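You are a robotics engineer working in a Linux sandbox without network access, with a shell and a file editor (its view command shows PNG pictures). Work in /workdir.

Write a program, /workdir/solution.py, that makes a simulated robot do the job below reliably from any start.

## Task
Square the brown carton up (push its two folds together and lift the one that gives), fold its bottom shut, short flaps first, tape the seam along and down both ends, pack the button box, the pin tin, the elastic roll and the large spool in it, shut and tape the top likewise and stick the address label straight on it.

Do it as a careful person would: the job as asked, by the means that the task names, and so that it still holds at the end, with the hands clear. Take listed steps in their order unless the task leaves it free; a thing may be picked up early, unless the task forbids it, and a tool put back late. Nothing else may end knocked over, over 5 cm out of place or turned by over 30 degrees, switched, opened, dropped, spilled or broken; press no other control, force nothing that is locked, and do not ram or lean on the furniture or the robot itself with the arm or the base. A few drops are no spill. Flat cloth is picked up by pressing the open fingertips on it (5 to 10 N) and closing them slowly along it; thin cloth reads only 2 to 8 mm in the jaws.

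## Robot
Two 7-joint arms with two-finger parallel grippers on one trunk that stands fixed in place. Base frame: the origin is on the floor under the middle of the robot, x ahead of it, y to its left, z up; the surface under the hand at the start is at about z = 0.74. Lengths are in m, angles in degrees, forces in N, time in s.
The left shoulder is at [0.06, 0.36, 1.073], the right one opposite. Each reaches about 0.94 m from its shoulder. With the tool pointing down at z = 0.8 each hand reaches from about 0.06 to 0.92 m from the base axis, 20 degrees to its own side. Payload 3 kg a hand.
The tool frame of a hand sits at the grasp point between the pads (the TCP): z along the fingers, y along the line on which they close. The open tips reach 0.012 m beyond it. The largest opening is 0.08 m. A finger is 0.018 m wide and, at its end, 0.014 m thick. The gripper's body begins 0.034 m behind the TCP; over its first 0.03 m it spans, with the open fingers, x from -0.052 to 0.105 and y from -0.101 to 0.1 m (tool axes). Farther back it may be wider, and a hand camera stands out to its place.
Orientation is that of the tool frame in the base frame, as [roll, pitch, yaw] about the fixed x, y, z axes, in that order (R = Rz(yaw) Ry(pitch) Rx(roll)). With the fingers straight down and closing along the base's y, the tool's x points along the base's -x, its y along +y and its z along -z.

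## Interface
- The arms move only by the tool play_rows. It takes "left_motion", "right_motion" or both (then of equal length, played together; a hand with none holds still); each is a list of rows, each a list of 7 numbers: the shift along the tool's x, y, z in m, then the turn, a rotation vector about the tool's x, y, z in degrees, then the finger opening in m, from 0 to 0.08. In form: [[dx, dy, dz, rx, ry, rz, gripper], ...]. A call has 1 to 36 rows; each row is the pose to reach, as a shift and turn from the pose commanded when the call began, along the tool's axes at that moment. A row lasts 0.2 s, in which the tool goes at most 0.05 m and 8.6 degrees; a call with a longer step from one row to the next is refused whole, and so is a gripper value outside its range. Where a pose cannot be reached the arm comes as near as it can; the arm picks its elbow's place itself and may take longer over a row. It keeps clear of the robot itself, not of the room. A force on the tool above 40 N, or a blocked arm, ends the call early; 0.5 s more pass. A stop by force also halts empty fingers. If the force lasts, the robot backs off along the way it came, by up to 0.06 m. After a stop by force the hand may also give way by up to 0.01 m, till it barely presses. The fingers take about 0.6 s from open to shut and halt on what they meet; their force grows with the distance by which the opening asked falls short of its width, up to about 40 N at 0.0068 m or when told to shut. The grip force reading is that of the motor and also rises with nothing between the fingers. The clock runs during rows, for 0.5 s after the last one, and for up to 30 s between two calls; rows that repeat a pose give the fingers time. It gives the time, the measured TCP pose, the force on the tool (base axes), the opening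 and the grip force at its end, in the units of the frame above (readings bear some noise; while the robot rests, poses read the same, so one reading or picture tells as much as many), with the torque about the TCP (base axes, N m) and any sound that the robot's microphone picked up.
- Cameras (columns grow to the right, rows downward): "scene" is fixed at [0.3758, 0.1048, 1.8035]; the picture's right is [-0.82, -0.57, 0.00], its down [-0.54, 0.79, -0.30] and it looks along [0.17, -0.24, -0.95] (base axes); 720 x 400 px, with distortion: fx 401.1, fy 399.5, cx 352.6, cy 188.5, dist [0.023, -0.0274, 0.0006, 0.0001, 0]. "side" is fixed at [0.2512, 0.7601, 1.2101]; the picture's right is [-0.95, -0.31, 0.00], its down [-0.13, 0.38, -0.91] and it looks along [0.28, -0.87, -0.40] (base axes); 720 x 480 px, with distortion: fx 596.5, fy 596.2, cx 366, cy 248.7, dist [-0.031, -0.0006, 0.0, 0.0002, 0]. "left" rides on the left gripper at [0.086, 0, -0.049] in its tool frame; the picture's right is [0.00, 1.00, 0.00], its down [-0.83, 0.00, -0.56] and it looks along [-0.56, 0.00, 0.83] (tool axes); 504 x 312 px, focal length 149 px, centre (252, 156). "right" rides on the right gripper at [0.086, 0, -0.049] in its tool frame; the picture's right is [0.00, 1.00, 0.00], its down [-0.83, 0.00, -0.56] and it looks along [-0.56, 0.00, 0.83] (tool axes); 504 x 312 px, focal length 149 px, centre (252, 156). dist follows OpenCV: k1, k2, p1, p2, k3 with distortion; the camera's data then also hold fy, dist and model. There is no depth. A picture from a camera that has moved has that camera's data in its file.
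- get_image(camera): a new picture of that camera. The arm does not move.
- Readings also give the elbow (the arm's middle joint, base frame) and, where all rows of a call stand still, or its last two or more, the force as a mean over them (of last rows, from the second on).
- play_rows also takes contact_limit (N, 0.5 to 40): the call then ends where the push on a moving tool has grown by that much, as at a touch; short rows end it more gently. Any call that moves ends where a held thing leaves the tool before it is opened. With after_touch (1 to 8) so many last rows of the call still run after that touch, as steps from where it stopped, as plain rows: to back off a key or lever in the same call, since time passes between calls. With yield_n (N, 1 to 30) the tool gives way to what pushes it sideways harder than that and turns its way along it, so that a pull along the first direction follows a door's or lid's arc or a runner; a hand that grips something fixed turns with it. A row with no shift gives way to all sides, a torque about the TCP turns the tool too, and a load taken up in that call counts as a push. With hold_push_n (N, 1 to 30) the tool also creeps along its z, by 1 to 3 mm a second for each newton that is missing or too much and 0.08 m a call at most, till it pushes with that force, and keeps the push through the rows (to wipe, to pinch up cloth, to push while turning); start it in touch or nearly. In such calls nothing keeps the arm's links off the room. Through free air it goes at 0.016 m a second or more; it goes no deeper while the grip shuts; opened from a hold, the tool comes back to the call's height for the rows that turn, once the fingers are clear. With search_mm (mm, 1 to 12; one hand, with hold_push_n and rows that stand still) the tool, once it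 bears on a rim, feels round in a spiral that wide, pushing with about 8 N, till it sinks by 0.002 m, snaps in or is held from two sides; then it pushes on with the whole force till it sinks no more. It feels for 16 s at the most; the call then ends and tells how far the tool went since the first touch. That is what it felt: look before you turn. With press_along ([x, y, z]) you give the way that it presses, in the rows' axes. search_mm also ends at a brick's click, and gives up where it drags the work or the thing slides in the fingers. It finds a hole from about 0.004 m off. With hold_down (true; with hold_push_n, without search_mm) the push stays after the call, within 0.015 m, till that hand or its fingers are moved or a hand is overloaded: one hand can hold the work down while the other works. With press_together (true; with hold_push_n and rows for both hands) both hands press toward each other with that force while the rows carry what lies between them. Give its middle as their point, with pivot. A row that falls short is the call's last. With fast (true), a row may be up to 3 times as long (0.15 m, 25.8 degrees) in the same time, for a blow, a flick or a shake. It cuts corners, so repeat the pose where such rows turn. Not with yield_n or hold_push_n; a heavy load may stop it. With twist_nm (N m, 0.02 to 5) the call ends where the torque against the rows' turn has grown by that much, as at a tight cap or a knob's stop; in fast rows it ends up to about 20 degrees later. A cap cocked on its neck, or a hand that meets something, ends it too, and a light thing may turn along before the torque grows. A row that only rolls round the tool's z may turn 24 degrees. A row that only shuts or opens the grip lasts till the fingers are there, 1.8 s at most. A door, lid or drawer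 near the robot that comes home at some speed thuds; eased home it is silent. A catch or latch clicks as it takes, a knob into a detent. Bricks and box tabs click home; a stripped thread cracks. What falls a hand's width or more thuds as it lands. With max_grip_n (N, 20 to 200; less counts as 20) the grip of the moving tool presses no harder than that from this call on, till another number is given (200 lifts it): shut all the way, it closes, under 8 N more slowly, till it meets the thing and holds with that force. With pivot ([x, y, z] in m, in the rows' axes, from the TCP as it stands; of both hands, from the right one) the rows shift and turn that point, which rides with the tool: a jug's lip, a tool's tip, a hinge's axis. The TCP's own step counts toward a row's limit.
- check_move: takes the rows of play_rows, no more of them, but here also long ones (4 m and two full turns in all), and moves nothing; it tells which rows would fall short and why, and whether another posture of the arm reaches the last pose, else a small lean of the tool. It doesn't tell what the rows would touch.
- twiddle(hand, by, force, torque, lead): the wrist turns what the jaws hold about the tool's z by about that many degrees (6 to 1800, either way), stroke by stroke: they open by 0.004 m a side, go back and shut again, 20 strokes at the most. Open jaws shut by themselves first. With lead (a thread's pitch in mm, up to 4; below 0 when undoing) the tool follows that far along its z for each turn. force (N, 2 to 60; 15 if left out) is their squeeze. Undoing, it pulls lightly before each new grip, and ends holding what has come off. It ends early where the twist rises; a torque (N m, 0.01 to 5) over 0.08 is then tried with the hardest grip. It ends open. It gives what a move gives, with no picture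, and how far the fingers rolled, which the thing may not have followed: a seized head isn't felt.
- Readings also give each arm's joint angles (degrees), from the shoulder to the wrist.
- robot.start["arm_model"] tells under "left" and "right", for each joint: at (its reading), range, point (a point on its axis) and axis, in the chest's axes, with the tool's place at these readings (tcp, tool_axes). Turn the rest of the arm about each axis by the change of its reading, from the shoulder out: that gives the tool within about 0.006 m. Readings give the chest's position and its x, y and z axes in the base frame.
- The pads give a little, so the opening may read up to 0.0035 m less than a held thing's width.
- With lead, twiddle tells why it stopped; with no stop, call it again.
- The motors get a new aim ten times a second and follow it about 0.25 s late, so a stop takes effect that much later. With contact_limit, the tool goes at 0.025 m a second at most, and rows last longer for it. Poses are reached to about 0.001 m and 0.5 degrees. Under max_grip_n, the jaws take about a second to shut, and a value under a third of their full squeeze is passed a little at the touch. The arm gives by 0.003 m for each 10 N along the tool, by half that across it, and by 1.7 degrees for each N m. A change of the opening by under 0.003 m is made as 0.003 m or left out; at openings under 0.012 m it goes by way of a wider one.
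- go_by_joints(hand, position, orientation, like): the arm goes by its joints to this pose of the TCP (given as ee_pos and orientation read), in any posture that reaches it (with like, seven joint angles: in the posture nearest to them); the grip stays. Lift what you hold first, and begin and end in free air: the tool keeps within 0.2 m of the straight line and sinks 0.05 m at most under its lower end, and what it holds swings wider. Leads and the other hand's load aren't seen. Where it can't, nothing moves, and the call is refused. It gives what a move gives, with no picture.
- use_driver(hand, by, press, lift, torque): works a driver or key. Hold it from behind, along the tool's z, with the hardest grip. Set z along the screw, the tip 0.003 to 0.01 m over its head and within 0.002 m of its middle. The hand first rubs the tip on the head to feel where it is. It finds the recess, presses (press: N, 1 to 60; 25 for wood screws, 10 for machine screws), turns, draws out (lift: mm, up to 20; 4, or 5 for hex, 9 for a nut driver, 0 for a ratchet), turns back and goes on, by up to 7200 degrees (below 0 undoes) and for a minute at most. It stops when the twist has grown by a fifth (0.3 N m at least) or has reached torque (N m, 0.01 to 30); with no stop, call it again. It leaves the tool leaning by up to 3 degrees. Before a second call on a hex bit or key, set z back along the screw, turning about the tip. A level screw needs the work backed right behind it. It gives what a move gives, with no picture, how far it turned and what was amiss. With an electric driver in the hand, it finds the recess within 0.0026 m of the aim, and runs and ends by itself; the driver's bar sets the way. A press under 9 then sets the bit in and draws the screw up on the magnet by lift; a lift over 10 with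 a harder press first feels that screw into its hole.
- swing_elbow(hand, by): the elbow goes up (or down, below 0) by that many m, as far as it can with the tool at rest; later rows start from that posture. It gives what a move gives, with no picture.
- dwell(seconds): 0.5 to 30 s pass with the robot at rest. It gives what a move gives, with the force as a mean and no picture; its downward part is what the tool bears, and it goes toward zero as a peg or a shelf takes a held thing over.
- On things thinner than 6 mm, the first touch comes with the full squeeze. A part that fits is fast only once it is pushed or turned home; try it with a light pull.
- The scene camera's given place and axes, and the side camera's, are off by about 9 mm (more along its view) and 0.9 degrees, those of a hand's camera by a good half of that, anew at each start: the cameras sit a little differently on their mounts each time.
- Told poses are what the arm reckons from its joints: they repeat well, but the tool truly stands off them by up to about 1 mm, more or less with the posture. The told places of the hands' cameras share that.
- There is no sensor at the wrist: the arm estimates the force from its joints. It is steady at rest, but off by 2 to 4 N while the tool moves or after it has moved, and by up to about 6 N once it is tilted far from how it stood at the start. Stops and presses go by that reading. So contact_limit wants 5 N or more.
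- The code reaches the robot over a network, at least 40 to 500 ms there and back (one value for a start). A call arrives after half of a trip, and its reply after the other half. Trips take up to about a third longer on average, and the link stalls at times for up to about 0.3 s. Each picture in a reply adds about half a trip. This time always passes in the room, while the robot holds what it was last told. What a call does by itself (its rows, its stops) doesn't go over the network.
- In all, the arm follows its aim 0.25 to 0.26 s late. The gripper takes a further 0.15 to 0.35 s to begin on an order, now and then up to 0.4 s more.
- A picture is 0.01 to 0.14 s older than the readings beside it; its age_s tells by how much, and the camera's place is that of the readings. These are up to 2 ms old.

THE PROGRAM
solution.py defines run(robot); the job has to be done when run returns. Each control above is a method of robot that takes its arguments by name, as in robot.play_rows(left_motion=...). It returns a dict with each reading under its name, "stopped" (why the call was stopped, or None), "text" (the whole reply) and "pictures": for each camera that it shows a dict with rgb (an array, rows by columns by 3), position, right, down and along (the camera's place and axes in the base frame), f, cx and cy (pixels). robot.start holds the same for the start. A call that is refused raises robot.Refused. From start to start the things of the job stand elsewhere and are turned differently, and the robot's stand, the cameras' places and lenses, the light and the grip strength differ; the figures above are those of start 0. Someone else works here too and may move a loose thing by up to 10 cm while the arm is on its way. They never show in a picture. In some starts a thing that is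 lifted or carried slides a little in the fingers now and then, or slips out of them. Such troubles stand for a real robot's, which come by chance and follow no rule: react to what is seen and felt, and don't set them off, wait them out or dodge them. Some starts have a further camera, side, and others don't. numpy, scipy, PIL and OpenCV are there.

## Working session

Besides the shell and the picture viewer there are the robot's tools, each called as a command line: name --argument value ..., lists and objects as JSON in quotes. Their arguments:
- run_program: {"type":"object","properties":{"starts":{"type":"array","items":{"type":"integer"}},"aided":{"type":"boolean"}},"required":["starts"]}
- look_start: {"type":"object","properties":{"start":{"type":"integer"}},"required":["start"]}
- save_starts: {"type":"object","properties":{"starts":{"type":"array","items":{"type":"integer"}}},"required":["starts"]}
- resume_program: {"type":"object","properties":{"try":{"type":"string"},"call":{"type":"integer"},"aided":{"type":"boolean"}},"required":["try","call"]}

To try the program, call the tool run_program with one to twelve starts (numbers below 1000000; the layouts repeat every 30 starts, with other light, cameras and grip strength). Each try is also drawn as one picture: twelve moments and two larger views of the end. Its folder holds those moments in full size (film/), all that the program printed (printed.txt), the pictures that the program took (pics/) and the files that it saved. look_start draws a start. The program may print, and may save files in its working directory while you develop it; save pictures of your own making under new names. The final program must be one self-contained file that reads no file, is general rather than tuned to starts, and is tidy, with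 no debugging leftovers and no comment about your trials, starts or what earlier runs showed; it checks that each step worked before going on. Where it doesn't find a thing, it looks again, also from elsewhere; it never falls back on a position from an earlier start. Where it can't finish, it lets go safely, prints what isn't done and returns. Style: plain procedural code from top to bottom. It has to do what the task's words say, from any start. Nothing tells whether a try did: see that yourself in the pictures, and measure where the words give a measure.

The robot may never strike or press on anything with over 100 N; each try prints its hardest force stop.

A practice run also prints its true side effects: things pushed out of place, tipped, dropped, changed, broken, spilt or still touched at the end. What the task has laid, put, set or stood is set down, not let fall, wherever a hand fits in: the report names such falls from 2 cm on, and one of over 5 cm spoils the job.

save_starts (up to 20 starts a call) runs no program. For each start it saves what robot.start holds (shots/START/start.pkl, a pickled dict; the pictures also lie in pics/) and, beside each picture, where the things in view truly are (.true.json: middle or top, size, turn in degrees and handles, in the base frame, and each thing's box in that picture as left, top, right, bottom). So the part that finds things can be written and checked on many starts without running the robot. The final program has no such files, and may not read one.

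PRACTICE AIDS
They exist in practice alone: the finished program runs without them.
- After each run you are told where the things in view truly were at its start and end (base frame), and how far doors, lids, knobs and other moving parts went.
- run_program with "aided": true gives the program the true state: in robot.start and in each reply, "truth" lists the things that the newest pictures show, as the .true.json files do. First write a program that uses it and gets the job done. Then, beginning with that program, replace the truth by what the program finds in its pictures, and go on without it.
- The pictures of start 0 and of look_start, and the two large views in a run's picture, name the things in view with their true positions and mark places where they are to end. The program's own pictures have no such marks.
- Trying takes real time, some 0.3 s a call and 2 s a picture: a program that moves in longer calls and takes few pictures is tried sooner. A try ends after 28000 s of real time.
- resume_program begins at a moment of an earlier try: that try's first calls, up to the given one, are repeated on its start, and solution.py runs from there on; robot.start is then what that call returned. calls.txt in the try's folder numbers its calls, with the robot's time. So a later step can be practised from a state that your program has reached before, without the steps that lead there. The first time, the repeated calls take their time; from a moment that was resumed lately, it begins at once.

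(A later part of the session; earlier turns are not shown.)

```bash
cd /workdir; cat > /tmp/a.py <<'E'
import json,glob,pickle
for s in range(30):
    th={}
    for f in glob.glob(f'shots/{s}/pics/*.true.json'):
        for t in json.load(open(f))['things']:
            th[t['name']]=t
    d=pickle.load(open(f'shots/{s}/start.pkl','rb'))
    print('---',s,list(d['pictures'].keys()),d['left_ee_pos'],d['right_ee_pos'],d['chest position'], d['pictures']['scene']['position'])
    for n,t in th.items():
        if s>2 and ('flap' in n or 'wall' in n): continue
        print('  ',n,{k:v for k,v in t.items() if k not in('name','box','corners','own_corners','tilt','lies_open','neck')})
E
python3 /tmp/a.py | head -220
```

```text
--- 0 ['scene', 'right', 'left', 'side'] [0.5722, 0.3128, 0.9821] [0.6235, -0.2866, 1.0878] [0.0001, -0.0, 1.0732] [0.3758 0.1048 1.8035]
   brown carton {'centre': [0.58, -0.15, 0.742], 'size': [0.2, 0.101, 0.004], 'yaw': -90.0, 'foot_top_z': [0.74, 0.743]}
   button box {'centre': [0.453, 0.183, 0.76], 'size': [0.07, 0.048, 0.024], 'yaw': -11.0, 'foot_top_z': [0.748, 0.772]}
   brown carton inside {'top': [0.535, -0.15, 0.813], 'size': [0.188, 0.128], 'yaw': -90.0}
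   pin tin {'centre': [0.554, 0.158, 0.758], 'size': [0.06, 0.044, 0.02], 'yaw': -19.0, 'foot_top_z': [0.748, 0.768]}
   elastic roll {'centre': [0.474, 0.268, 0.76], 'size': [0.054, 0.054, 0.024], 'yaw': -14.0, 'foot_top_z': [0.748, 0.772]}
   large spool {'centre': [0.575, 0.244, 0.776], 'size': [0.04, 0.04, 0.056], 'yaw': -14.0, 'foot_top_z': [0.748, 0.804]}
   address label {'centre': [0.719, 0.07, 0.815], 'size': [0.076, 0.114, 0.0], 'yaw': -90.0, 'foot_top_z': [0.814, 0.816]}
   notions board {'centre': [0.514, 0.213, 0.744], 'size': [0.2, 0.17, 0.008], 'yaw': -14.0, 'foot_top_z': [0.74, 0.748]}
   grey cardigan {'centre': [0.745, 0.309, 0.768], 'top_z': 0.832}
   brown carton back top flap {'centre': [0.666, -0.29, 0.751], 'handles': [[0.694, -0.29, 0.751]], 'moves': 'turns', 'axis': [0.0, 1.0, 0.0], 'pivot': [0.631, -0.29, 0.751], 'now': 0.0, 'shut_open': [90.0, 0.0]}
   brown carton back wall {'centre': [0.58, -0.29, 0.751], 'moves': 'turns', 'axis': [-1.0, 0.0, 0.0], 'pivot': [0.58, -0.39, 0.749], 'now': 178.0, 'shut_open': [90.0, 0.0]}
   brown carton back bottom flap {'centre': [0.494, -0.29, 0.751], 'handles': [[0.467, -0.322, 0.751]], 'moves': 'turns', 'axis': [0.0, -1.0, 0.0], 'pivot': [0.529, -0.29, 0.751], 'now': 0.0, 'shut_open': [90.0, 0.0]}
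   label feeder {'centre': [0.745, 0.07, 0.777], 'size': [0.12, 0.118, 0.075], 'yaw': -90.0, 'foot_top_z': [0.74, 0.815]}
   brown carton front top flap {'centre': [0.666, -0.15, 0.742], 'handles': [[0.694, -0.15, 0.742]], 'moves': 'turns', 'axis': [0.0, -1.0, 0.0], 'pivot': [0.631, -0.15, 0.742], 'now': 0.0, 'shut_open': [90.0, 0.0]}
   brown carton left top flap {'centre': [0.662, -0.12, 0.748], 'handles': [[0.69, -0.12, 0.748]], 'moves': 'turns', 'axis': [0.0, 1.0, -0.03], 'pivot': [0.627, -0.12, 0.748], 'now': 0.0, 'shut_open': [90.0, 0.0]}
   brown carton left wall {'centre': [0.58, -0.12, 0.748], 'moves': 'turns', 'axis': [-1.0, 0.0, 0.0], 'pivot': [0.58, -0.19, 0.749], 'now': 2.0, 'shut_open': [90.0, 0.0]}
--- 1 ['scene', 'right', 'left', 'side'] [0.5746, 0.2704, 1.0056] [0.6207, -0.2175, 1.08] [0.0, 0.0001, 1.0729] [0.5549 0.0266 1.8405]
   brown carton {'centre': [0.622, -0.143, 0.742], 'size': [0.2, 0.101, 0.004], 'yaw': -96.0, 'foot_top_z': [0.74, 0.743]}
   button box {'centre': [0.599, 0.195, 0.76], 'size': [0.07, 0.048, 0.024], 'yaw': -104.0, 'foot_top_z': [0.748, 0.772]}
   brown carton inside {'top': [0.577, -0.138, 0.813], 'size': [0.188, 0.128], 'yaw': -96.0}
   pin tin {'centre': [0.569, 0.095, 0.758], 'size': [0.06, 0.044, 0.02], 'yaw': -112.0, 'foot_top_z': [0.748, 0.768]}
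   elastic roll {'centre': [0.683, 0.169, 0.76], 'size': [0.054, 0.054, 0.024], 'yaw': -107.0, 'foot_top_z': [0.748, 0.772]}
   large spool {'centre': [0.653, 0.07, 0.776], 'size': [0.04, 0.04, 0.056], 'yaw': -107.0, 'foot_top_z': [0.748, 0.804]}
   address label {'centre': [0.841, 0.005, 0.815], 'size': [0.076, 0.114, 0.0], 'yaw': -64.0, 'foot_top_z': [0.814, 0.816]}
   notions board {'centre': [0.626, 0.132, 0.744], 'size': [0.2, 0.17, 0.008], 'yaw': -107.0, 'foot_top_z': [0.74, 0.748]}
   brown carton back wall {'centre': [0.608, -0.282, 0.751], 'moves': 'turns', 'axis': [-0.99, 0.1, 0.0], 'pivot': [0.598, -0.381, 0.749], 'now': 178.0, 'shut_open': [90.0, 0.0]}
   brown carton back top flap {'centre': [0.694, -0.291, 0.751], 'handles': [[0.721, -0.293, 0.751]], 'moves': 'turns', 'axis': [0.1, 0.99, 0.0], 'pivot': [0.658, -0.287, 0.751], 'now': 0.0, 'shut_open': [90.0, 0.0]}
   brown carton left wall {'centre': [0.625, -0.113, 0.748], 'moves': 'turns', 'axis': [-0.99, 0.1, 0.0], 'pivot': [0.618, -0.182, 0.749], 'now': 2.0, 'shut_open': [90.0, 0.0]}
   brown carton back bottom flap {'centre': [0.522, -0.273, 0.751], 'handles': [[0.491, -0.303, 0.751]], 'moves': 'turns', 'axis': [-0.1, -0.99, 0.0], 'pivot': [0.557, -0.277, 0.751], 'now': 0.0, 'shut_open': [90.0, 0.0]}
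   brown carton right wall {'centre': [0.605, -0.312, 0.744], 'moves': 'turns', 'axis': [-0.99, 0.1, 0.0], 'pivot': [0.612, -0.242, 0.743], 'now': 2.0, 'shut_open': [90.0, 0.0]}
   brown carton front top flap {'centre': [0.708, -0.151, 0.742], 'handles': [[0.735, -0.154, 0.742]], 'moves': 'turns', 'axis': [-0.1, -0.99, 0.0], 'pivot': [0.672, -0.148, 0.742], 'now': 0.0, 'shut_open': [90.0, 0.0]}
   brown carton left top flap {'centre': [0.707, -0.121, 0.748], 'handles': [[0.734, -0.124, 0.748]], 'moves': 'turns', 'axis': [0.1, 0.99, -0.03], 'pivot': [0.671, -0.117, 0.748], 'now': 0.0, 'shut_open': [90.0, 0.0]}
   grey cardigan {'centre': [0.845, 0.259, 0.768], 'top_z': 0.832}
--- 2 ['scene', 'right', 'left', 'side'] [0.5036, 0.2671, 1.0108] [0.5498, -0.2178, 0.9953] [-0.0001, 0.0, 1.0731] [0.4045 0.1621 1.7651]
   brown carton {'centre': [0.66, -0.128, 0.742], 'size': [0.2, 0.101, 0.004], 'yaw': -76.0, 'foot_top_z': [0.74, 0.743]}
   button box {'centre': [0.71, 0.101, 0.76], 'size': [0.07, 0.048, 0.024], 'yaw': 95.0, 'foot_top_z': [0.748, 0.772]}
   brown carton inside {'top': [0.617, -0.139, 0.813], 'size': [0.188, 0.128], 'yaw': -76.0}
   pin tin {'centre': [0.706, 0.205, 0.758], 'size': [0.06, 0.044, 0.02], 'yaw': 87.0, 'foot_top_z': [0.748, 0.768]}
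   elastic roll {'centre': [0.622, 0.098, 0.76], 'size': [0.054, 0.054, 0.024], 'yaw': 92.0, 'foot_top_z': [0.748, 0.772]}
   large spool {'centre': [0.618, 0.202, 0.776], 'size': [0.04, 0.04, 0.056], 'yaw': 92.0, 'foot_top_z': [0.748, 0.804]}
   address label {'centre': [0.836, 0.106, 0.815], 'size': [0.076, 0.114, 0.0], 'yaw': -79.0, 'foot_top_z': [0.814, 0.816]}
   brown carton back bottom flap {'centre': [0.609, -0.285, 0.751], 'handles': [[0.591, -0.322, 0.751]], 'moves': 'turns', 'axis': [0.23, -0.97, 0.0], 'pivot': [0.644, -0.276, 0.751], 'now': 0.0, 'shut_open': [90.0, 0.0]}
   brown carton front bottom flap {'centre': [0.577, -0.149, 0.742], 'handles': [[0.542, -0.124, 0.742]], 'moves': 'turns', 'axis': [-0.23, 0.97, 0.0], 'pivot': [0.611, -0.14, 0.742], 'now': 0.0, 'shut_open': [90.0, 0.0]}
   brown carton left bottom flap {'centre': [0.573, -0.118, 0.748], 'handles': [[0.552, -0.147, 0.749]], 'moves': 'turns', 'axis': [0.23, -0.97, 0.03], 'pivot': [0.608, -0.11, 0.748], 'now': 0.0, 'shut_open': [90.0, 0.0]}
   brown carton back wall {'centre': [0.693, -0.264, 0.751], 'moves': 'turns', 'axis': [-0.97, -0.23, 0.0], 'pivot': [0.717, -0.362, 0.749], 'now': 178.0, 'shut_open': [90.0, 0.0]}
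   brown carton left wall {'centre': [0.653, -0.099, 0.748], 'moves': 'turns', 'axis': [-0.97, -0.23, 0.0], 'pivot': [0.67, -0.167, 0.749], 'now': 2.0, 'shut_open': [90.0, 0.0]}
   notions board {'centre': [0.664, 0.151, 0.744], 'size': [0.2, 0.17, 0.008], 'yaw': 92.0, 'foot_top_z': [0.74, 0.748]}
   brown carton back top flap {'centre': [0.777, -0.244, 0.751], 'handles': [[0.804, -0.238, 0.751]], 'moves': 'turns', 'axis': [-0.23, 0.97, 0.0], 'pivot': [0.743, -0.252, 0.751], 'now': 0.0, 'shut_open': [90.0, 0.0]}
   brown carton left top flap {'centre': [0.734, -0.08, 0.748], 'handles': [[0.76, -0.073, 0.748]], 'moves': 'turns', 'axis': [-0.23, 0.97, -0.03], 'pivot': [0.699, -0.088, 0.748], 'now': 0.0, 'shut_open': [90.0, 0.0]}
   brown carton front top flap {'centre': [0.744, -0.108, 0.742], 'handles': [[0.771, -0.102, 0.742]], 'moves': 'turns', 'axis': [0.23, -0.97, 0.0], 'pivot': [0.71, -0.116, 0.742], 'now': 0.0, 'shut_open': [90.0, 0.0]}
--- 3 ['scene', 'right', 'left', 'side'] [0.5578, 0.3149, 0.9843] [0.5233, -0.0928, 1.0216] [-0.0, 0.0001, 1.073] [ 0.4732 -0.0418  1.8165]
   brown carton {'centre': [0.576, -0.046, 0.742], 'size': [0.2, 0.101, 0.004], 'yaw': -81.0, 'foot_top_z': [0.74, 0.743]}
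   button box {'centre': [0.533, 0.181, 0.76], 'size': [0.07, 0.048, 0.024], 'yaw': 63.0, 'foot_top_z': [0.748, 0.772]}
   brown carton inside {'top': [0.532, -0.052, 0.813], 'size': [0.188, 0.128], 'yaw': -81.0}
   pin tin {'centre': [0.586, 0.271, 0.758], 'size': [0.06, 0.044, 0.02], 'yaw': 55.0, 'foot_top_z': [0.748, 0.768]}
   elastic roll {'centre': [0.458, 0.226, 0.76], 'size': [0.054, 0.054, 0.024], 'yaw': 60.0, 'foot_top_z': [0.748, 0.772]}
   large spool {'centre': [0.51, 0.315, 0.776], 'size': [0.04, 0.04, 0.056], 'yaw': 60.0, 'foot_top_z': [0.748, 0.804]}
   address label {'centre': [0.735, 0.158, 0.815], 'size': [0.076, 0.114, 0.0], 'yaw': -95.0, 'foot_top_z': [0.814, 0.816]}
   notions board {'centre': [0.522, 0.248, 0.744], 'size': [0.2, 0.17, 0.008], 'yaw': 60.0, 'foot_top_z': [0.74, 0.748]}
   grey cardigan {'centre': [0.745, 0.359, 0.768], 'top_z': 0.832}
--- 4 ['scene', 'right', 'left', 'side'] [0.6189, 0.2249, 1.0167] [0.4836, -0.3064, 1.0804] [-0.0001, -0.0003, 1.073] [0.3952 0.0601 1.8047]
   brown carton {'centre': [0.617, -0.205, 0.742], 'size': [0.2, 0.101, 0.004], 'yaw': -44.0, 'foot_top_z': [0.74, 0.743]}
   button box {'centre': [0.599, 0.01, 0.76], 'size': [0.07, 0.048, 0.024], 'yaw': 71.0, 'foot_top_z': [0.748, 0.772]}
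   brown carton inside {'top': [0.586, -0.237, 0.813], 'size': [0.188, 0.128], 'yaw': -44.0}
   pin tin {'centre': [0.638, 0.106, 0.758], 'size': [0.06, 0.044, 0.02], 'yaw': 63.0, 'foot_top_z': [0.748, 0.768]}
   elastic roll {'centre': [0.518, 0.042, 0.76], 'size': [0.054, 0.054, 0.024], 'yaw': 68.0, 'foot_top_z': [0.748, 0.772]}
   large spool {'centre': [0.557, 0.139, 0.776], 'size': [0.04, 0.04, 0.056], 'yaw': 68.0, 'foot_top_z': [0.748, 0.804]}
   address label {'centre': [0.797, -0.028, 0.815], 'size': [0.076, 0.114, 0.0], 'yaw': -103.0, 'foot_top_z': [0.814, 0.816]}
   grey cardigan {'centre': [0.795, 0.209, 0.768], 'top_z': 0.832}
   notions board {'centre': [0.578, 0.074, 0.744], 'size': [0.2, 0.17, 0.008], 'yaw': 68.0, 'foot_top_z': [0.74, 0.748]}
   label feeder {'centre': [0.822, -0.033, 0.777], 'size': [0.12, 0.118, 0.075], 'yaw': -103.0, 'foot_top_z': [0.74, 0.815]}
--- 5 ['scene', 'right', 'left', 'side'] [0.6377, 0.1515, 1.0806] [0.4399, -0.3145, 1.0467] [-0.0001, -0.0001, 1.0731] [ 0.4386 -0.4273  1.8211]
   brown carton {'centre': [0.58, -0.269, 0.742], 'size': [0.2, 0.101, 0.004], 'yaw': -51.0, 'foot_top_z': [0.74, 0.743]}
   button box {'centre': [0.558, 0.136, 0.76], 'size': [0.07, 0.048, 0.024], 'yaw': -114.0, 'foot_top_z': [0.748, 0.772]}
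   brown carton inside {'top': [0.546, -0.297, 0.813], 'size': [0.188, 0.128], 'yaw': -51.0}
   pin tin {'centre': [0.511, 0.044, 0.758], 'size': [0.06, 0.044, 0.02], 'yaw': -122.0, 'foot_top_z': [0.748, 0.768]}
   elastic roll {'centre': [0.637, 0.097, 0.76], 'size': [0.054, 0.054, 0.024], 'yaw': -117.0, 'foot_top_z': [0.748, 0.772]}
   large spool {'centre': [0.59, 0.004, 0.776], 'size': [0.04, 0.04, 0.056], 'yaw': -117.0, 'foot_top_z': [0.748, 0.804]}
   address label {'centre': [0.787, -0.026, 0.815], 'size': [0.076, 0.114, 0.0], 'yaw': -96.0, 'foot_top_z': [0.814, 0.816]}
   grey cardigan {'centre': [0.795, 0.209, 0.768], 'top_z': 0.832}
   notions board {'centre': [0.574, 0.07, 0.744], 'size': [0.2, 0.17, 0.008], 'yaw': -117.0, 'foot_top_z': [0.74, 0.748]}
--- 6 ['scene', 'right', 'left', 'side'] [0.5302, 0.1729, 1.052] [0.5705, -0.3764, 0.9991] [0.0, -0.0001, 1.073] [ 0.5807 -0.082   1.8262]
   brown carton {'centre': [0.464, -0.192, 0.742], 'size': [0.2, 0.101, 0.004], 'yaw': -62.0, 'foot_top_z': [0.74, 0.743]}
   button box {'centre': [0.4, 0.102, 0.76], 'size': [0.07, 0.048, 0.024], 'yaw': -86.0, 'foot_top_z': [0.748, 0.772]}
   brown carton inside {'top': [0.424, -0.213, 0.813], 'size': [0.188, 0.128], 'yaw': -62.0}
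   pin tin {'centre': [0.402, -0.002, 0.758], 'size': [0.06, 0.044, 0.02], 'yaw': -94.0, 'foot_top_z': [0.748, 0.768]}
   elastic roll {'centre': [0.488, 0.104, 0.76], 'size': [0.054, 0.054, 0.024], 'yaw': -89.0, 'foot_top_z': [0.748, 0.772]}
   large spool {'centre': [0.49, 0.0, 0.776], 'size': [0.04, 0.04, 0.056], 'yaw': -89.0, 'foot_top_z': [0.748, 0.804]}
   address label {'centre': [0.624, 0.046, 0.815], 'size': [0.076, 0.114, 0.0], 'yaw': -95.0, 'foot_top_z': [0.814, 0.816]}
   red tape gun {'centre': [0.489, -0.536, 0.769], 'size': [0.307, 0.125, 0.058], 'yaw': 13.0, 'foot_top_z': [0.74, 0.798], 'handles': [[0.401, -0.574, 0.769]]}
   grey cardigan {'centre': [0.645, 0.259, 0.768], 'top_z': 0.832}
   label feeder {'centre': [0.65, 0.043, 0.777], 'size': [0.12, 0.118, 0.075], 'yaw': -95.0, 'foot_top_z': [0.74, 0.815]}
   carton leaflet {'centre': [0.862, -0.378, 0.873], 'size': [0.42, 0.193, 0.265], 'yaw': -86.0, 'foot_top_z': [0.74, 1.005]}
   notions board {'centre': [0.445, 0.051, 0.744], 'size': [0.2, 0.17, 0.008], 'yaw': -89.0, 'foot_top_z': [0.74, 0.748]}
--- 7 ['scene', 'right', 'left', 'side'] [0.509, 0.115, 1.003] [0.5665, -0.3733, 0.9937] [0.0, -0.0001, 1.0731] [ 0.5028 -0.1624  1.8082]
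   brown carton {'centre': [0.651, -0.278, 0.742], 'size': [0.2, 0.101, 0.004], 'yaw': -44.0, 'foot_top_z': [0.74, 0.743]}
   button box {'centre': [0.596, 0.052, 0.76], 'size': [0.07, 0.048, 0.024], 'yaw': -87.0, 'foot_top_z': [0.748, 0.772]}
   brown carton inside {'top': [0.62, -0.31, 0.813], 'size': [0.188, 0.128], 'yaw': -44.0}
   pin tin {'centre': [0.596, -0.052, 0.758], 'size': [0.06, 0.044, 0.02], 'yaw': -95.0, 'foot_top_z': [0.748, 0.768]}
   elastic roll {'centre': [0.684, 0.052, 0.76], 'size': [0.054, 0.054, 0.024], 'yaw': -90.0, 'foot_top_z': [0.748, 0.772]}
   large spool {'centre': [0.684, -0.052, 0.776], 'size': [0.04, 0.04, 0.056], 'yaw': -90.0, 'foot_top_z': [0.748, 0.804]}
   address label {'centre': [0.834, -0.014, 0.815], 'size': [0.076, 0.114, 0.0], 'yaw': -104.0, 'foot_top_z': [0.814, 0.816]}
   notions board {'centre': [0.64, 0.0, 0.744], 'size': [0.2, 0.17, 0.008], 'yaw': -90.0, 'foot_top_z': [0.74, 0.748]}
--- 8 ['scene', 'right', 'left', 'side'] [0.5279, 0.0881, 0.9995] [0.4795, -0.266, 1.0167] [0.0002, -0.0001, 1.0731] [ 0.5964 -0.1752  1.8139]
   brown carton {'centre': [0.57, -0.191, 0.742], 'size': [0.2, 0.101, 0.004], 'yaw': -67.0, 'foot_top_z': [0.74, 0.743]}
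   button box {'centre': [0.446, 0.102, 0.76], 'size': [0.07, 0.048, 0.024], 'yaw': -87.0, 'foot_top_z': [0.748, 0.772]}
   brown carton inside {'top': [0.529, -0.208, 0.813], 'size': [0.188, 0.128], 'yaw': -67.0}
   pin tin {'centre': [0.446, -0.002, 0.758], 'size': [0.06, 0.044, 0.02], 'yaw': -95.0, 'foot_top_z': [0.748, 0.768]}
   elastic roll {'centre': [0.534, 0.102, 0.76], 'size': [0.054, 0.054, 0.024], 'yaw': -90.0, 'foot_top_z': [0.748, 0.772]}
   large spool {'centre': [0.534, -0.002, 0.776], 'size': [0.04, 0.04, 0.056], 'yaw': -90.0, 'foot_top_z': [0.748, 0.804]}
   address label {'centre': [0.645, 0.021, 0.815], 'size': [0.076, 0.114, 0.0], 'yaw': -92.0, 'foot_top_z': [0.814, 0.816]}
   notions board {'centre': [0.49, 0.05, 0.744], 'size': [0.2, 0.17, 0.008], 'yaw': -90.0, 'foot_top_z': [0.74, 0.748]}
   label feeder {'centre': [0.671, 0.02, 0.777], 'size': [0.12, 0.118, 0.075], 'yaw': -92.0, 'foot_top_z': [0.74, 0.815]}
--- 9 ['scene', 'right', 'left', 'side'] [0.5336, 0.1535, 1.0885] [0.5127, -0.2762, 1.0454] [0.0, 0.0001, 1.0731] [ 0.5581 -0.4909  1.7771]
   brown carton {'centre': [0.658, -0.248, 0.742], 'size': [0.2, 0.101, 0.004], 'yaw': -107.0, 'foot_top_z': [0.74, 0.743]}
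   button box {'centre': [0.596, 0.102, 0.76], 'size': [0.07, 0.048, 0.024], 'yaw': -87.0, 'foot_top_z': [0.748, 0.772]}
   brown carton inside {'top': [0.615, -0.235, 0.813], 'size': [0.188, 0.128], 'yaw': -107.0}
   pin tin {'centre': [0.596, -0.002, 0.758], 'size': [0.06, 0.044, 0.02], 'yaw': -95.0, 'foot_top_z': [0.748, 0.768]}
   elastic roll {'centre': [0.684, 0.102, 0.76], 'size': [0.054, 0.054, 0.024], 'yaw': -90.0, 'foot_top_z': [0.748, 0.772]}
   large spool {'centre': [0.684, -0.002, 0.776], 'size': [0.04, 0.04, 0.056], 'yaw': -90.0, 'foot_top_z': [0.748, 0.804]}
   address label {'centre': [0.833, 0.016, 0.815], 'size': [0.076, 0.114, 0.0], 'yaw': -76.0, 'foot_top_z': [0.814, 0.816]}
   notions board {'centre': [0.64, 0.05, 0.744], 'size': [0.2, 0.17, 0.008], 'yaw': -90.0, 'foot_top_z': [0.74, 0.748]}
--- 10 ['scene', 'right', 'left', 'side'] [0.5371, 0.3248, 1.0205] [0.4948, -0.2018, 1.0249] [0.0001, -0.0002, 1.073] [0.2642 0.08   1.7123]
   brown carton {'centre': [0.548, -0.129, 0.742], 'size': [0.2, 0.101, 0.004], 'yaw': -68.0, 'foot_top_z': [0.74, 0.743]}
   button box {'centre': [0.445, 0.289, 0.76], 'size': [0.07, 0.048, 0.024], 'yaw': -103.0, 'foot_top_z': [0.748, 0.772]}
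   brown carton inside {'top': [0.506, -0.145, 0.813], 'size': [0.188, 0.128], 'yaw': -68.0}
   pin tin {'centre': [0.416, 0.189, 0.758], 'size': [0.06, 0.044, 0.02], 'yaw': -111.0, 'foot_top_z': [0.748, 0.768]}
   elastic roll {'centre': [0.53, 0.265, 0.76], 'size': [0.054, 0.054, 0.024], 'yaw': -106.0, 'foot_top_z': [0.748, 0.772]}
   large spool {'centre': [0.501, 0.165, 0.776], 'size': [0.04, 0.04, 0.056], 'yaw': -106.0, 'foot_top_z': [0.748, 0.804]}
   address label {'centre': [0.703, 0.114, 0.815], 'size': [0.076, 0.114, 0.0], 'yaw': -78.0, 'foot_top_z': [0.814, 0.816]}
   grey cardigan {'centre': [0.695, 0.359, 0.768], 'top_z': 0.832}
   notions board {'centre': [0.473, 0.227, 0.744], 'size': [0.2, 0.17, 0.008], 'yaw': -106.0, 'foot_top_z': [0.74, 0.748]}
--- 11 ['scene', 'right', 'left', 'side'] [0.5302, 0.2126, 1.0689] [0.5383, -0.251, 1.0236] [-0.0, 0.0, 1.073] [0.4532 0.0758 1.7368]
   brown carton {'centre': [0.635, -0.106, 0.742], 'size': [0.2, 0.101, 0.004], 'yaw': -103.0, 'foot_top_z': [0.74, 0.743]}
   button box {'centre': [0.505, 0.208, 0.76], 'size': [0.07, 0.048, 0.024], 'yaw': -94.0, 'foot_top_z': [0.748, 0.772]}
   brown carton inside {'top': [0.591, -0.096, 0.813], 'size': [0.188, 0.128], 'yaw': -103.0}
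   pin tin {'centre': [0.493, 0.105, 0.758], 'size': [0.06, 0.044, 0.02], 'yaw': -102.0, 'foot_top_z': [0.748, 0.768]}
   elastic roll {'centre': [0.593, 0.198, 0.76], 'size': [0.054, 0.054, 0.024], 'yaw': -97.0, 'foot_top_z': [0.748, 0.772]}
   large spool {'centre': [0.581, 0.095, 0.776], 'size': [0.04, 0.04, 0.056], 'yaw': -97.0, 'foot_top_z': [0.748, 0.804]}
   address label {'centre': [0.727, 0.123, 0.815], 'size': [0.076, 0.114, 0.0], 'yaw': -62.0, 'foot_top_z': [0.814, 0.816]}
   red tape gun {'centre': [0.609, -0.446, 0.769], 'size': [0.307, 0.125, 0.058], 'yaw': 18.0, 'foot_top_z': [0.74, 0.798], 'handles': [[0.525, -0.491, 0.769]]}
   notions board {'centre': [0.543, 0.151, 0.744], 'size': [0.2, 0.17, 0.008], 'yaw': -97.0, 'foot_top_z': [0.74, 0.748]}
--- 12 ['scene', 'right', 'left', 'side'] [0.483, 0.2305, 1.0205] [0.5503, -0.2891, 0.9896] [-0.0002, -0.0002, 1.073] [ 0.4994 -0.0657  1.7761]
   brown carton {'centre': [0.714, -0.152, 0.742], 'size': [0.2, 0.101, 0.004], 'yaw': -109.0, 'foot_top_z': [0.74, 0.743]}
   button box {'centre': [0.596, 0.152, 0.76], 'size': [0.07, 0.048, 0.024], 'yaw': -87.0, 'foot_top_z': [0.748, 0.772]}
   brown carton inside {'top': [0.672, -0.138, 0.813], 'size': [0.188, 0.128], 'yaw': -109.0}
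   pin tin {'centre': [0.596, 0.048, 0.758], 'size': [0.06, 0.044, 0.02], 'yaw': -95.0, 'foot_top_z': [0.748, 0.768]}
   elastic roll {'centre': [0.684, 0.152, 0.76], 'size': [0.054, 0.054, 0.024], 'yaw': -90.0, 'foot_top_z': [0.748, 0.772]}
   large spool {'centre': [0.684, 0.048, 0.776], 'size': [0.04, 0.04, 0.056], 'yaw': -90.0, 'foot_top_z': [0.748, 0.804]}
   address label {'centre': [0.819, 0.07, 0.815], 'size': [0.076, 0.114, 0.0], 'yaw': -90.0, 'foot_top_z': [0.814, 0.816]}
   notions board {'centre': [0.64, 0.1, 0.744], 'size': [0.2, 0.17, 0.008], 'yaw': -90.0, 'foot_top_z': [0.74, 0.748]}
   red tape gun {'centre': [0.71, -0.52, 0.769], 'size': [0.307, 0.125, 0.058], 'yaw': 10.0, 'foot_top_z': [0.74, 0.798], 'handles': [[0.621, -0.553, 0.769]]}
--- 13 ['scene', 'right', 'left', 'side'] [0.5801, 0.261, 1.0235] [0.5447, -0.1669, 0.984] [-0.0, -0.0, 1.073] [0.4335 0.0577 1.7597]
   brown carton {'centre': [0.558, -0.079, 0.742], 'size': [0.2, 0.101, 0.004], 'yaw': -99.0, 'foot_top_z': [0.74, 0.743]}
   button box {'centre': [0.446, 0.252, 0.76], 'size': [0.07, 0.048, 0.024], 'yaw': -87.0, 'foot_top_z': [0.748, 0.772]}
   brown carton inside {'top': [0.514, -0.072, 0.813], 'size': [0.188, 0.128], 'yaw': -99.0}
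   pin tin {'centre': [0.446, 0.148, 0.758], 'size': [0.06, 0.044, 0.02], 'yaw': -95.0, 'foot_top_z': [0.748, 0.768]}
   elastic roll {'centre': [0.534, 0.252, 0.76], 'size': [0.054, 0.054, 0.024], 'yaw': -90.0, 'foot_top_z': [0.748, 0.772]}
   large spool {'centre': [0.534, 0.148, 0.776], 'size': [0.04, 0.04, 0.056], 'yaw': -90.0, 'foot_top_z': [0.748, 0.804]}
   address label {'centre': [0.642, 0.158, 0.815], 'size': [0.076, 0.114, 0.0], 'yaw': -90.0, 'foot_top_z': [0.814, 0.816]}
--- 14 ['scene', 'right', 'left', 'side'] [0.4805, 0.0663, 1.03] [0.5826, -0.3564, 1.0326] [0.0001, 0.0, 1.0731] [ 0.4004 -0.1533  1.7706]
   brown carton {'centre': [0.591, -0.238, 0.742], 'size': [0.2, 0.101, 0.004], 'yaw': -26.0, 'foot_top_z': [0.74, 0.743]}
   button box {'centre': [0.584, 0.124, 0.76], 'size': [0.07, 0.048, 0.024], 'yaw': 180.0, 'foot_top_z': [0.748, 0.772]}
   brown carton inside {'top': [0.571, -0.278, 0.813], 'size': [0.188, 0.128], 'yaw': -26.0}
   pin tin {'centre': [0.48, 0.13, 0.758], 'size': [0.06, 0.044, 0.02], 'yaw': 172.0, 'foot_top_z': [0.748, 0.768]}
   elastic roll {'centre': [0.579, 0.036, 0.76], 'size': [0.054, 0.054, 0.024], 'yaw': 177.0, 'foot_top_z': [0.748, 0.772]}
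   large spool {'centre': [0.475, 0.042, 0.776], 'size': [0.04, 0.04, 0.056], 'yaw': 177.0, 'foot_top_z': [0.748, 0.804]}
   address label {'centre': [0.704, -0.02, 0.815], 'size': [0.076, 0.114, 0.0], 'yaw': -88.0, 'foot_top_z': [0.814, 0.816]}
   notions board {'centre': [0.529, 0.083, 0.744], 'size': [0.2, 0.17, 0.008], 'yaw': 177.0, 'foot_top_z': [0.74, 0.748]}
--- 15 ['scene', 'right', 'left', 'side'] [0.5964, 0.1722, 0.9867] [0.5885, -0.3022, 1.0622] [-0.0001, 0.0, 1.0731] [ 0.3667 -0.0708  1.7543]
   brown carton {'centre': [0.63, -0.15, 0.742], 'size': [0.2, 0.101, 0.004], 'yaw': -90.0, 'foot_top_z': [0.74, 0.743]}
   button box {'centre': [0.546, 0.152, 0.76], 'size': [0.07, 0.048, 0.024], 'yaw': -87.0, 'foot_top_z': [0.748, 0.772]}
   brown carton inside {'top': [0.585, -0.15, 0.813], 'size': [0.188, 0.128], 'yaw': -90.0}
   pin tin {'centre': [0.546, 0.048, 0.758], 'size': [0.06, 0.044, 0.02], 'yaw': -95.0, 'foot_top_z': [0.748, 0.768]}
   elastic roll {'centre': [0.634, 0.152, 0.76], 'size': [0.054, 0.054, 0.024], 'yaw': -90.0, 'foot_top_z': [0.748, 0.772]}
   large spool {'centre': [0.634, 0.048, 0.776], 'size': [0.04, 0.04, 0.056], 'yaw': -90.0, 'foot_top_z': [0.748, 0.804]}
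   address label {'centre': [0.769, 0.07, 0.815], 'size': [0.076, 0.114, 0.0], 'yaw': -90.0, 'foot_top_z': [0.814, 0.816]}
   notions board {'centre': [0.59, 0.1, 0.744], 'size': [0.2, 0.17, 0.008], 'yaw': -90.0, 'foot_top_z': [0.74, 0.748]}
   label feeder {'centre': [0.795, 0.07, 0.777], 'size': [0.12, 0.118, 0.075], 'yaw': -90.0, 'foot_top_z': [0.74, 0.815]}
   grey cardigan {'centre': [0.795, 0.309, 0.768], 'top_z': 0.832}
--- 16 ['scene', 'right', 'left', 'side'] [0.561, 0.3823, 1.0251] [0.6574, -0.2248, 1.0323] [0.0, 0.0002, 1.0732] [0.2526 0.177  2.1048]
   brown carton {'centre': [0.622, -0.071, 0.742], 'size': [0.2, 0.101, 0.004], 'yaw': -116.0, 'foot_top_z': [0.74, 0.743]}
   button box {'centre': [0.612, 0.222, 0.76], 'size': [0.07, 0.048, 0.024], 'yaw': 171.0, 'foot_top_z': [0.748, 0.772]}
   brown carton inside {'top': [0.582, -0.051, 0.813], 'size': [0.188, 0.128], 'yaw': -116.0}
   pin tin {'centre': [0.511, 0.244, 0.758], 'size': [0.06, 0.044, 0.02], 'yaw': 163.0, 'foot_top_z': [0.748, 0.768]}
   elastic roll {'centre': [0.593, 0.136, 0.76], 'size': [0.054, 0.054, 0.024], 'yaw': 168.0, 'foot_top_z': [0.748, 0.772]}
   large spool {'centre': [0.492, 0.159, 0.776], 'size': [0.04, 0.04, 0.056], 'yaw': 168.0, 'foot_top_z': [0.748, 0.804]}
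   address label {'centre': [0.725, 0.176, 0.815], 'size': [0.076, 0.114, 0.0], 'yaw': -95.0, 'foot_top_z': [0.814, 0.816]}
   grey cardigan {'centre': [0.745, 0.409, 0.768], 'top_z': 0.832}
   red tape gun {'centre': [0.626, -0.417, 0.769], 'size': [0.307, 0.125, 0.058], 'yaw': 9.0, 'foot_top_z': [0.74, 0.798], 'handles': [[0.537, -0.449, 0.769]]}
   notions board {'centre': [0.552, 0.19, 0.744], 'size': [0.2, 0.17, 0.008], 'yaw': 168.0, 'foot_top_z': [0.74, 0.748]}
--- 17 ['scene', 'right', 'left', 'side'] [0.6101, 0.2478, 1.0101] [0.5114, -0.235, 0.9867] [0.0, -0.0002, 1.073] [ 0.7429 -0.0742  1.8268]
   brown carton {'centre': [0.6, -0.191, 0.742], 'size': [0.2, 0.101, 0.004], 'yaw': -111.0, 'foot_top_z': [0.74, 0.743]}
   button box {'centre': [0.505, 0.238, 0.76], 'size': [0.07, 0.048, 0.024], 'yaw': -110.0, 'foot_top_z': [0.748, 0.772]}
   brown carton inside {'top': [0.558, -0.175, 0.813], 'size': [0.188, 0.128], 'yaw': -111.0}
   pin tin {'centre': [0.465, 0.142, 0.758], 'size': [0.06, 0.044, 0.02], 'yaw': -118.0, 'foot_top_z': [0.748, 0.768]}
   elastic roll {'centre': [0.587, 0.204, 0.76], 'size': [0.054, 0.054, 0.024], 'yaw': -113.0, 'foot_top_z': [0.748, 0.772]}
   large spool {'centre': [0.546, 0.108, 0.776], 'size': [0.04, 0.04, 0.056], 'yaw': -113.0, 'foot_top_z': [0.748, 0.804]}
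   address label {'centre': [0.708, 0.047, 0.815], 'size': [0.076, 0.114, 0.0], 'yaw': -108.0, 'foot_top_z': [0.814, 0.816]}
   grey cardigan {'centre': [0.745, 0.309, 0.768], 'top_z': 0.832}
   notions board {'centre': [0.526, 0.173, 0.744], 'size': [0.2, 0.17, 0.008], 'yaw': -113.0, 'foot_top_z': [0.74, 0.748]}
--- 18 ['scene', 'right', 'left', 'side'] [0.4973, 0.3233, 1.0035] [0.5421, -0.1293, 1.0351] [-0.0001, -0.0001, 1.073] [0.6456 0.1572 1.7875]
   brown carton {'centre': [0.671, -0.059, 0.742], 'size': [0.2, 0.101, 0.004], 'yaw': -85.0, 'foot_top_z': [0.74, 0.743]}
   button box {'centre': [0.61, 0.269, 0.76], 'size': [0.07, 0.048, 0.024], 'yaw': -176.0, 'foot_top_z': [0.748, 0.772]}
   brown carton inside {'top': [0.627, -0.064, 0.813], 'size': [0.188, 0.128], 'yaw': -85.0}
   pin tin {'centre': [0.506, 0.267, 0.758], 'size': [0.06, 0.044, 0.02], 'yaw': 176.0, 'foot_top_z': [0.748, 0.768]}
   elastic roll {'centre': [0.611, 0.181, 0.76], 'size': [0.054, 0.054, 0.024], 'yaw': -179.0, 'foot_top_z': [0.748, 0.772]}
   large spool {'centre': [0.507, 0.179, 0.776], 'size': [0.04, 0.04, 0.056], 'yaw': -179.0, 'foot_top_z': [0.748, 0.804]}
   address label {'centre': [0.804, 0.122, 0.815], 'size': [0.076, 0.114, 0.0], 'yaw': -68.0, 'foot_top_z': [0.814, 0.816]}
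   notions board {'centre': [0.558, 0.224, 0.744], 'size': [0.2, 0.17, 0.008], 'yaw': -179.0, 'foot_top_z': [0.74, 0.748]}
--- 19 ['scene', 'right', 'left', 'side'] [0.6333, 0.2944, 1.0344] [0.6301, -0.2903, 1.0386] [0.0, -0.0001, 1.0732] [0.6012 0.2212 1.7441]
   brown carton {'centre': [0.636, -0.137, 0.742], 'size': [0.2, 0.101, 0.004], 'yaw': -84.0, 'foot_top_z': [0.74, 0.743]}
   button box {'centre': [0.596, 0.202, 0.76], 'size': [0.07, 0.048, 0.024], 'yaw': -87.0, 'foot_top_z': [0.748, 0.772]}
   brown carton inside {'top': [0.591, -0.141, 0.813], 'size': [0.188, 0.128], 'yaw': -84.0}
   pin tin {'centre': [0.596, 0.098, 0.758], 'size': [0.06, 0.044, 0.02], 'yaw': -95.0, 'foot_top_z': [0.748, 0.768]}
   elastic roll {'centre': [0.684, 0.202, 0.76], 'size': [0.054, 0.054, 0.024], 'yaw': -90.0, 'foot_top_z': [0.748, 0.772]}
   large spool {'centre': [0.684, 0.098, 0.776], 'size': [0.04, 0.04, 0.056], 'yaw': -90.0, 'foot_top_z': [0.748, 0.804]}
   address label {'centre': [0.833, 0.18, 0.815], 'size': [0.076, 0.114, 0.0], 'yaw': -116.0, 'foot_top_z': [0.814, 0.816]}
   notions board {'centre': [0.64, 0.15, 0.744], 'size': [0.2, 0.17, 0.008], 'yaw': -90.0, 'foot_top_z': [0.74, 0.748]}
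```

```bash
cd /workdir; mkdir -p w; cat > /tmp/b.py <<'E'
import pickle,cv2,numpy as np
for cam,nx in (('scene',3),):
  for part in range(2):
    ims=[]
    for s in range(part*15,part*15+15):
        d=pickle.load(open(f'shots/{s}/start.pkl','rb'))
        im=d['pictures'][cam]['rgb'][:,:,::-1].copy()
        im=cv2.resize(im,(640,356))
        cv2.putText(im,str(s),(5,25),0,0.9,(0,255,255),2)
        ims.append(im)
    rows=[np.hstack(ims[i:i+nx]) for i in range(0,15,nx)]
    cv2.imwrite(f'w/{cam}{part}.png',np.vstack(rows))
E
python3 /tmp/b.py
```

```text
(no output)
```

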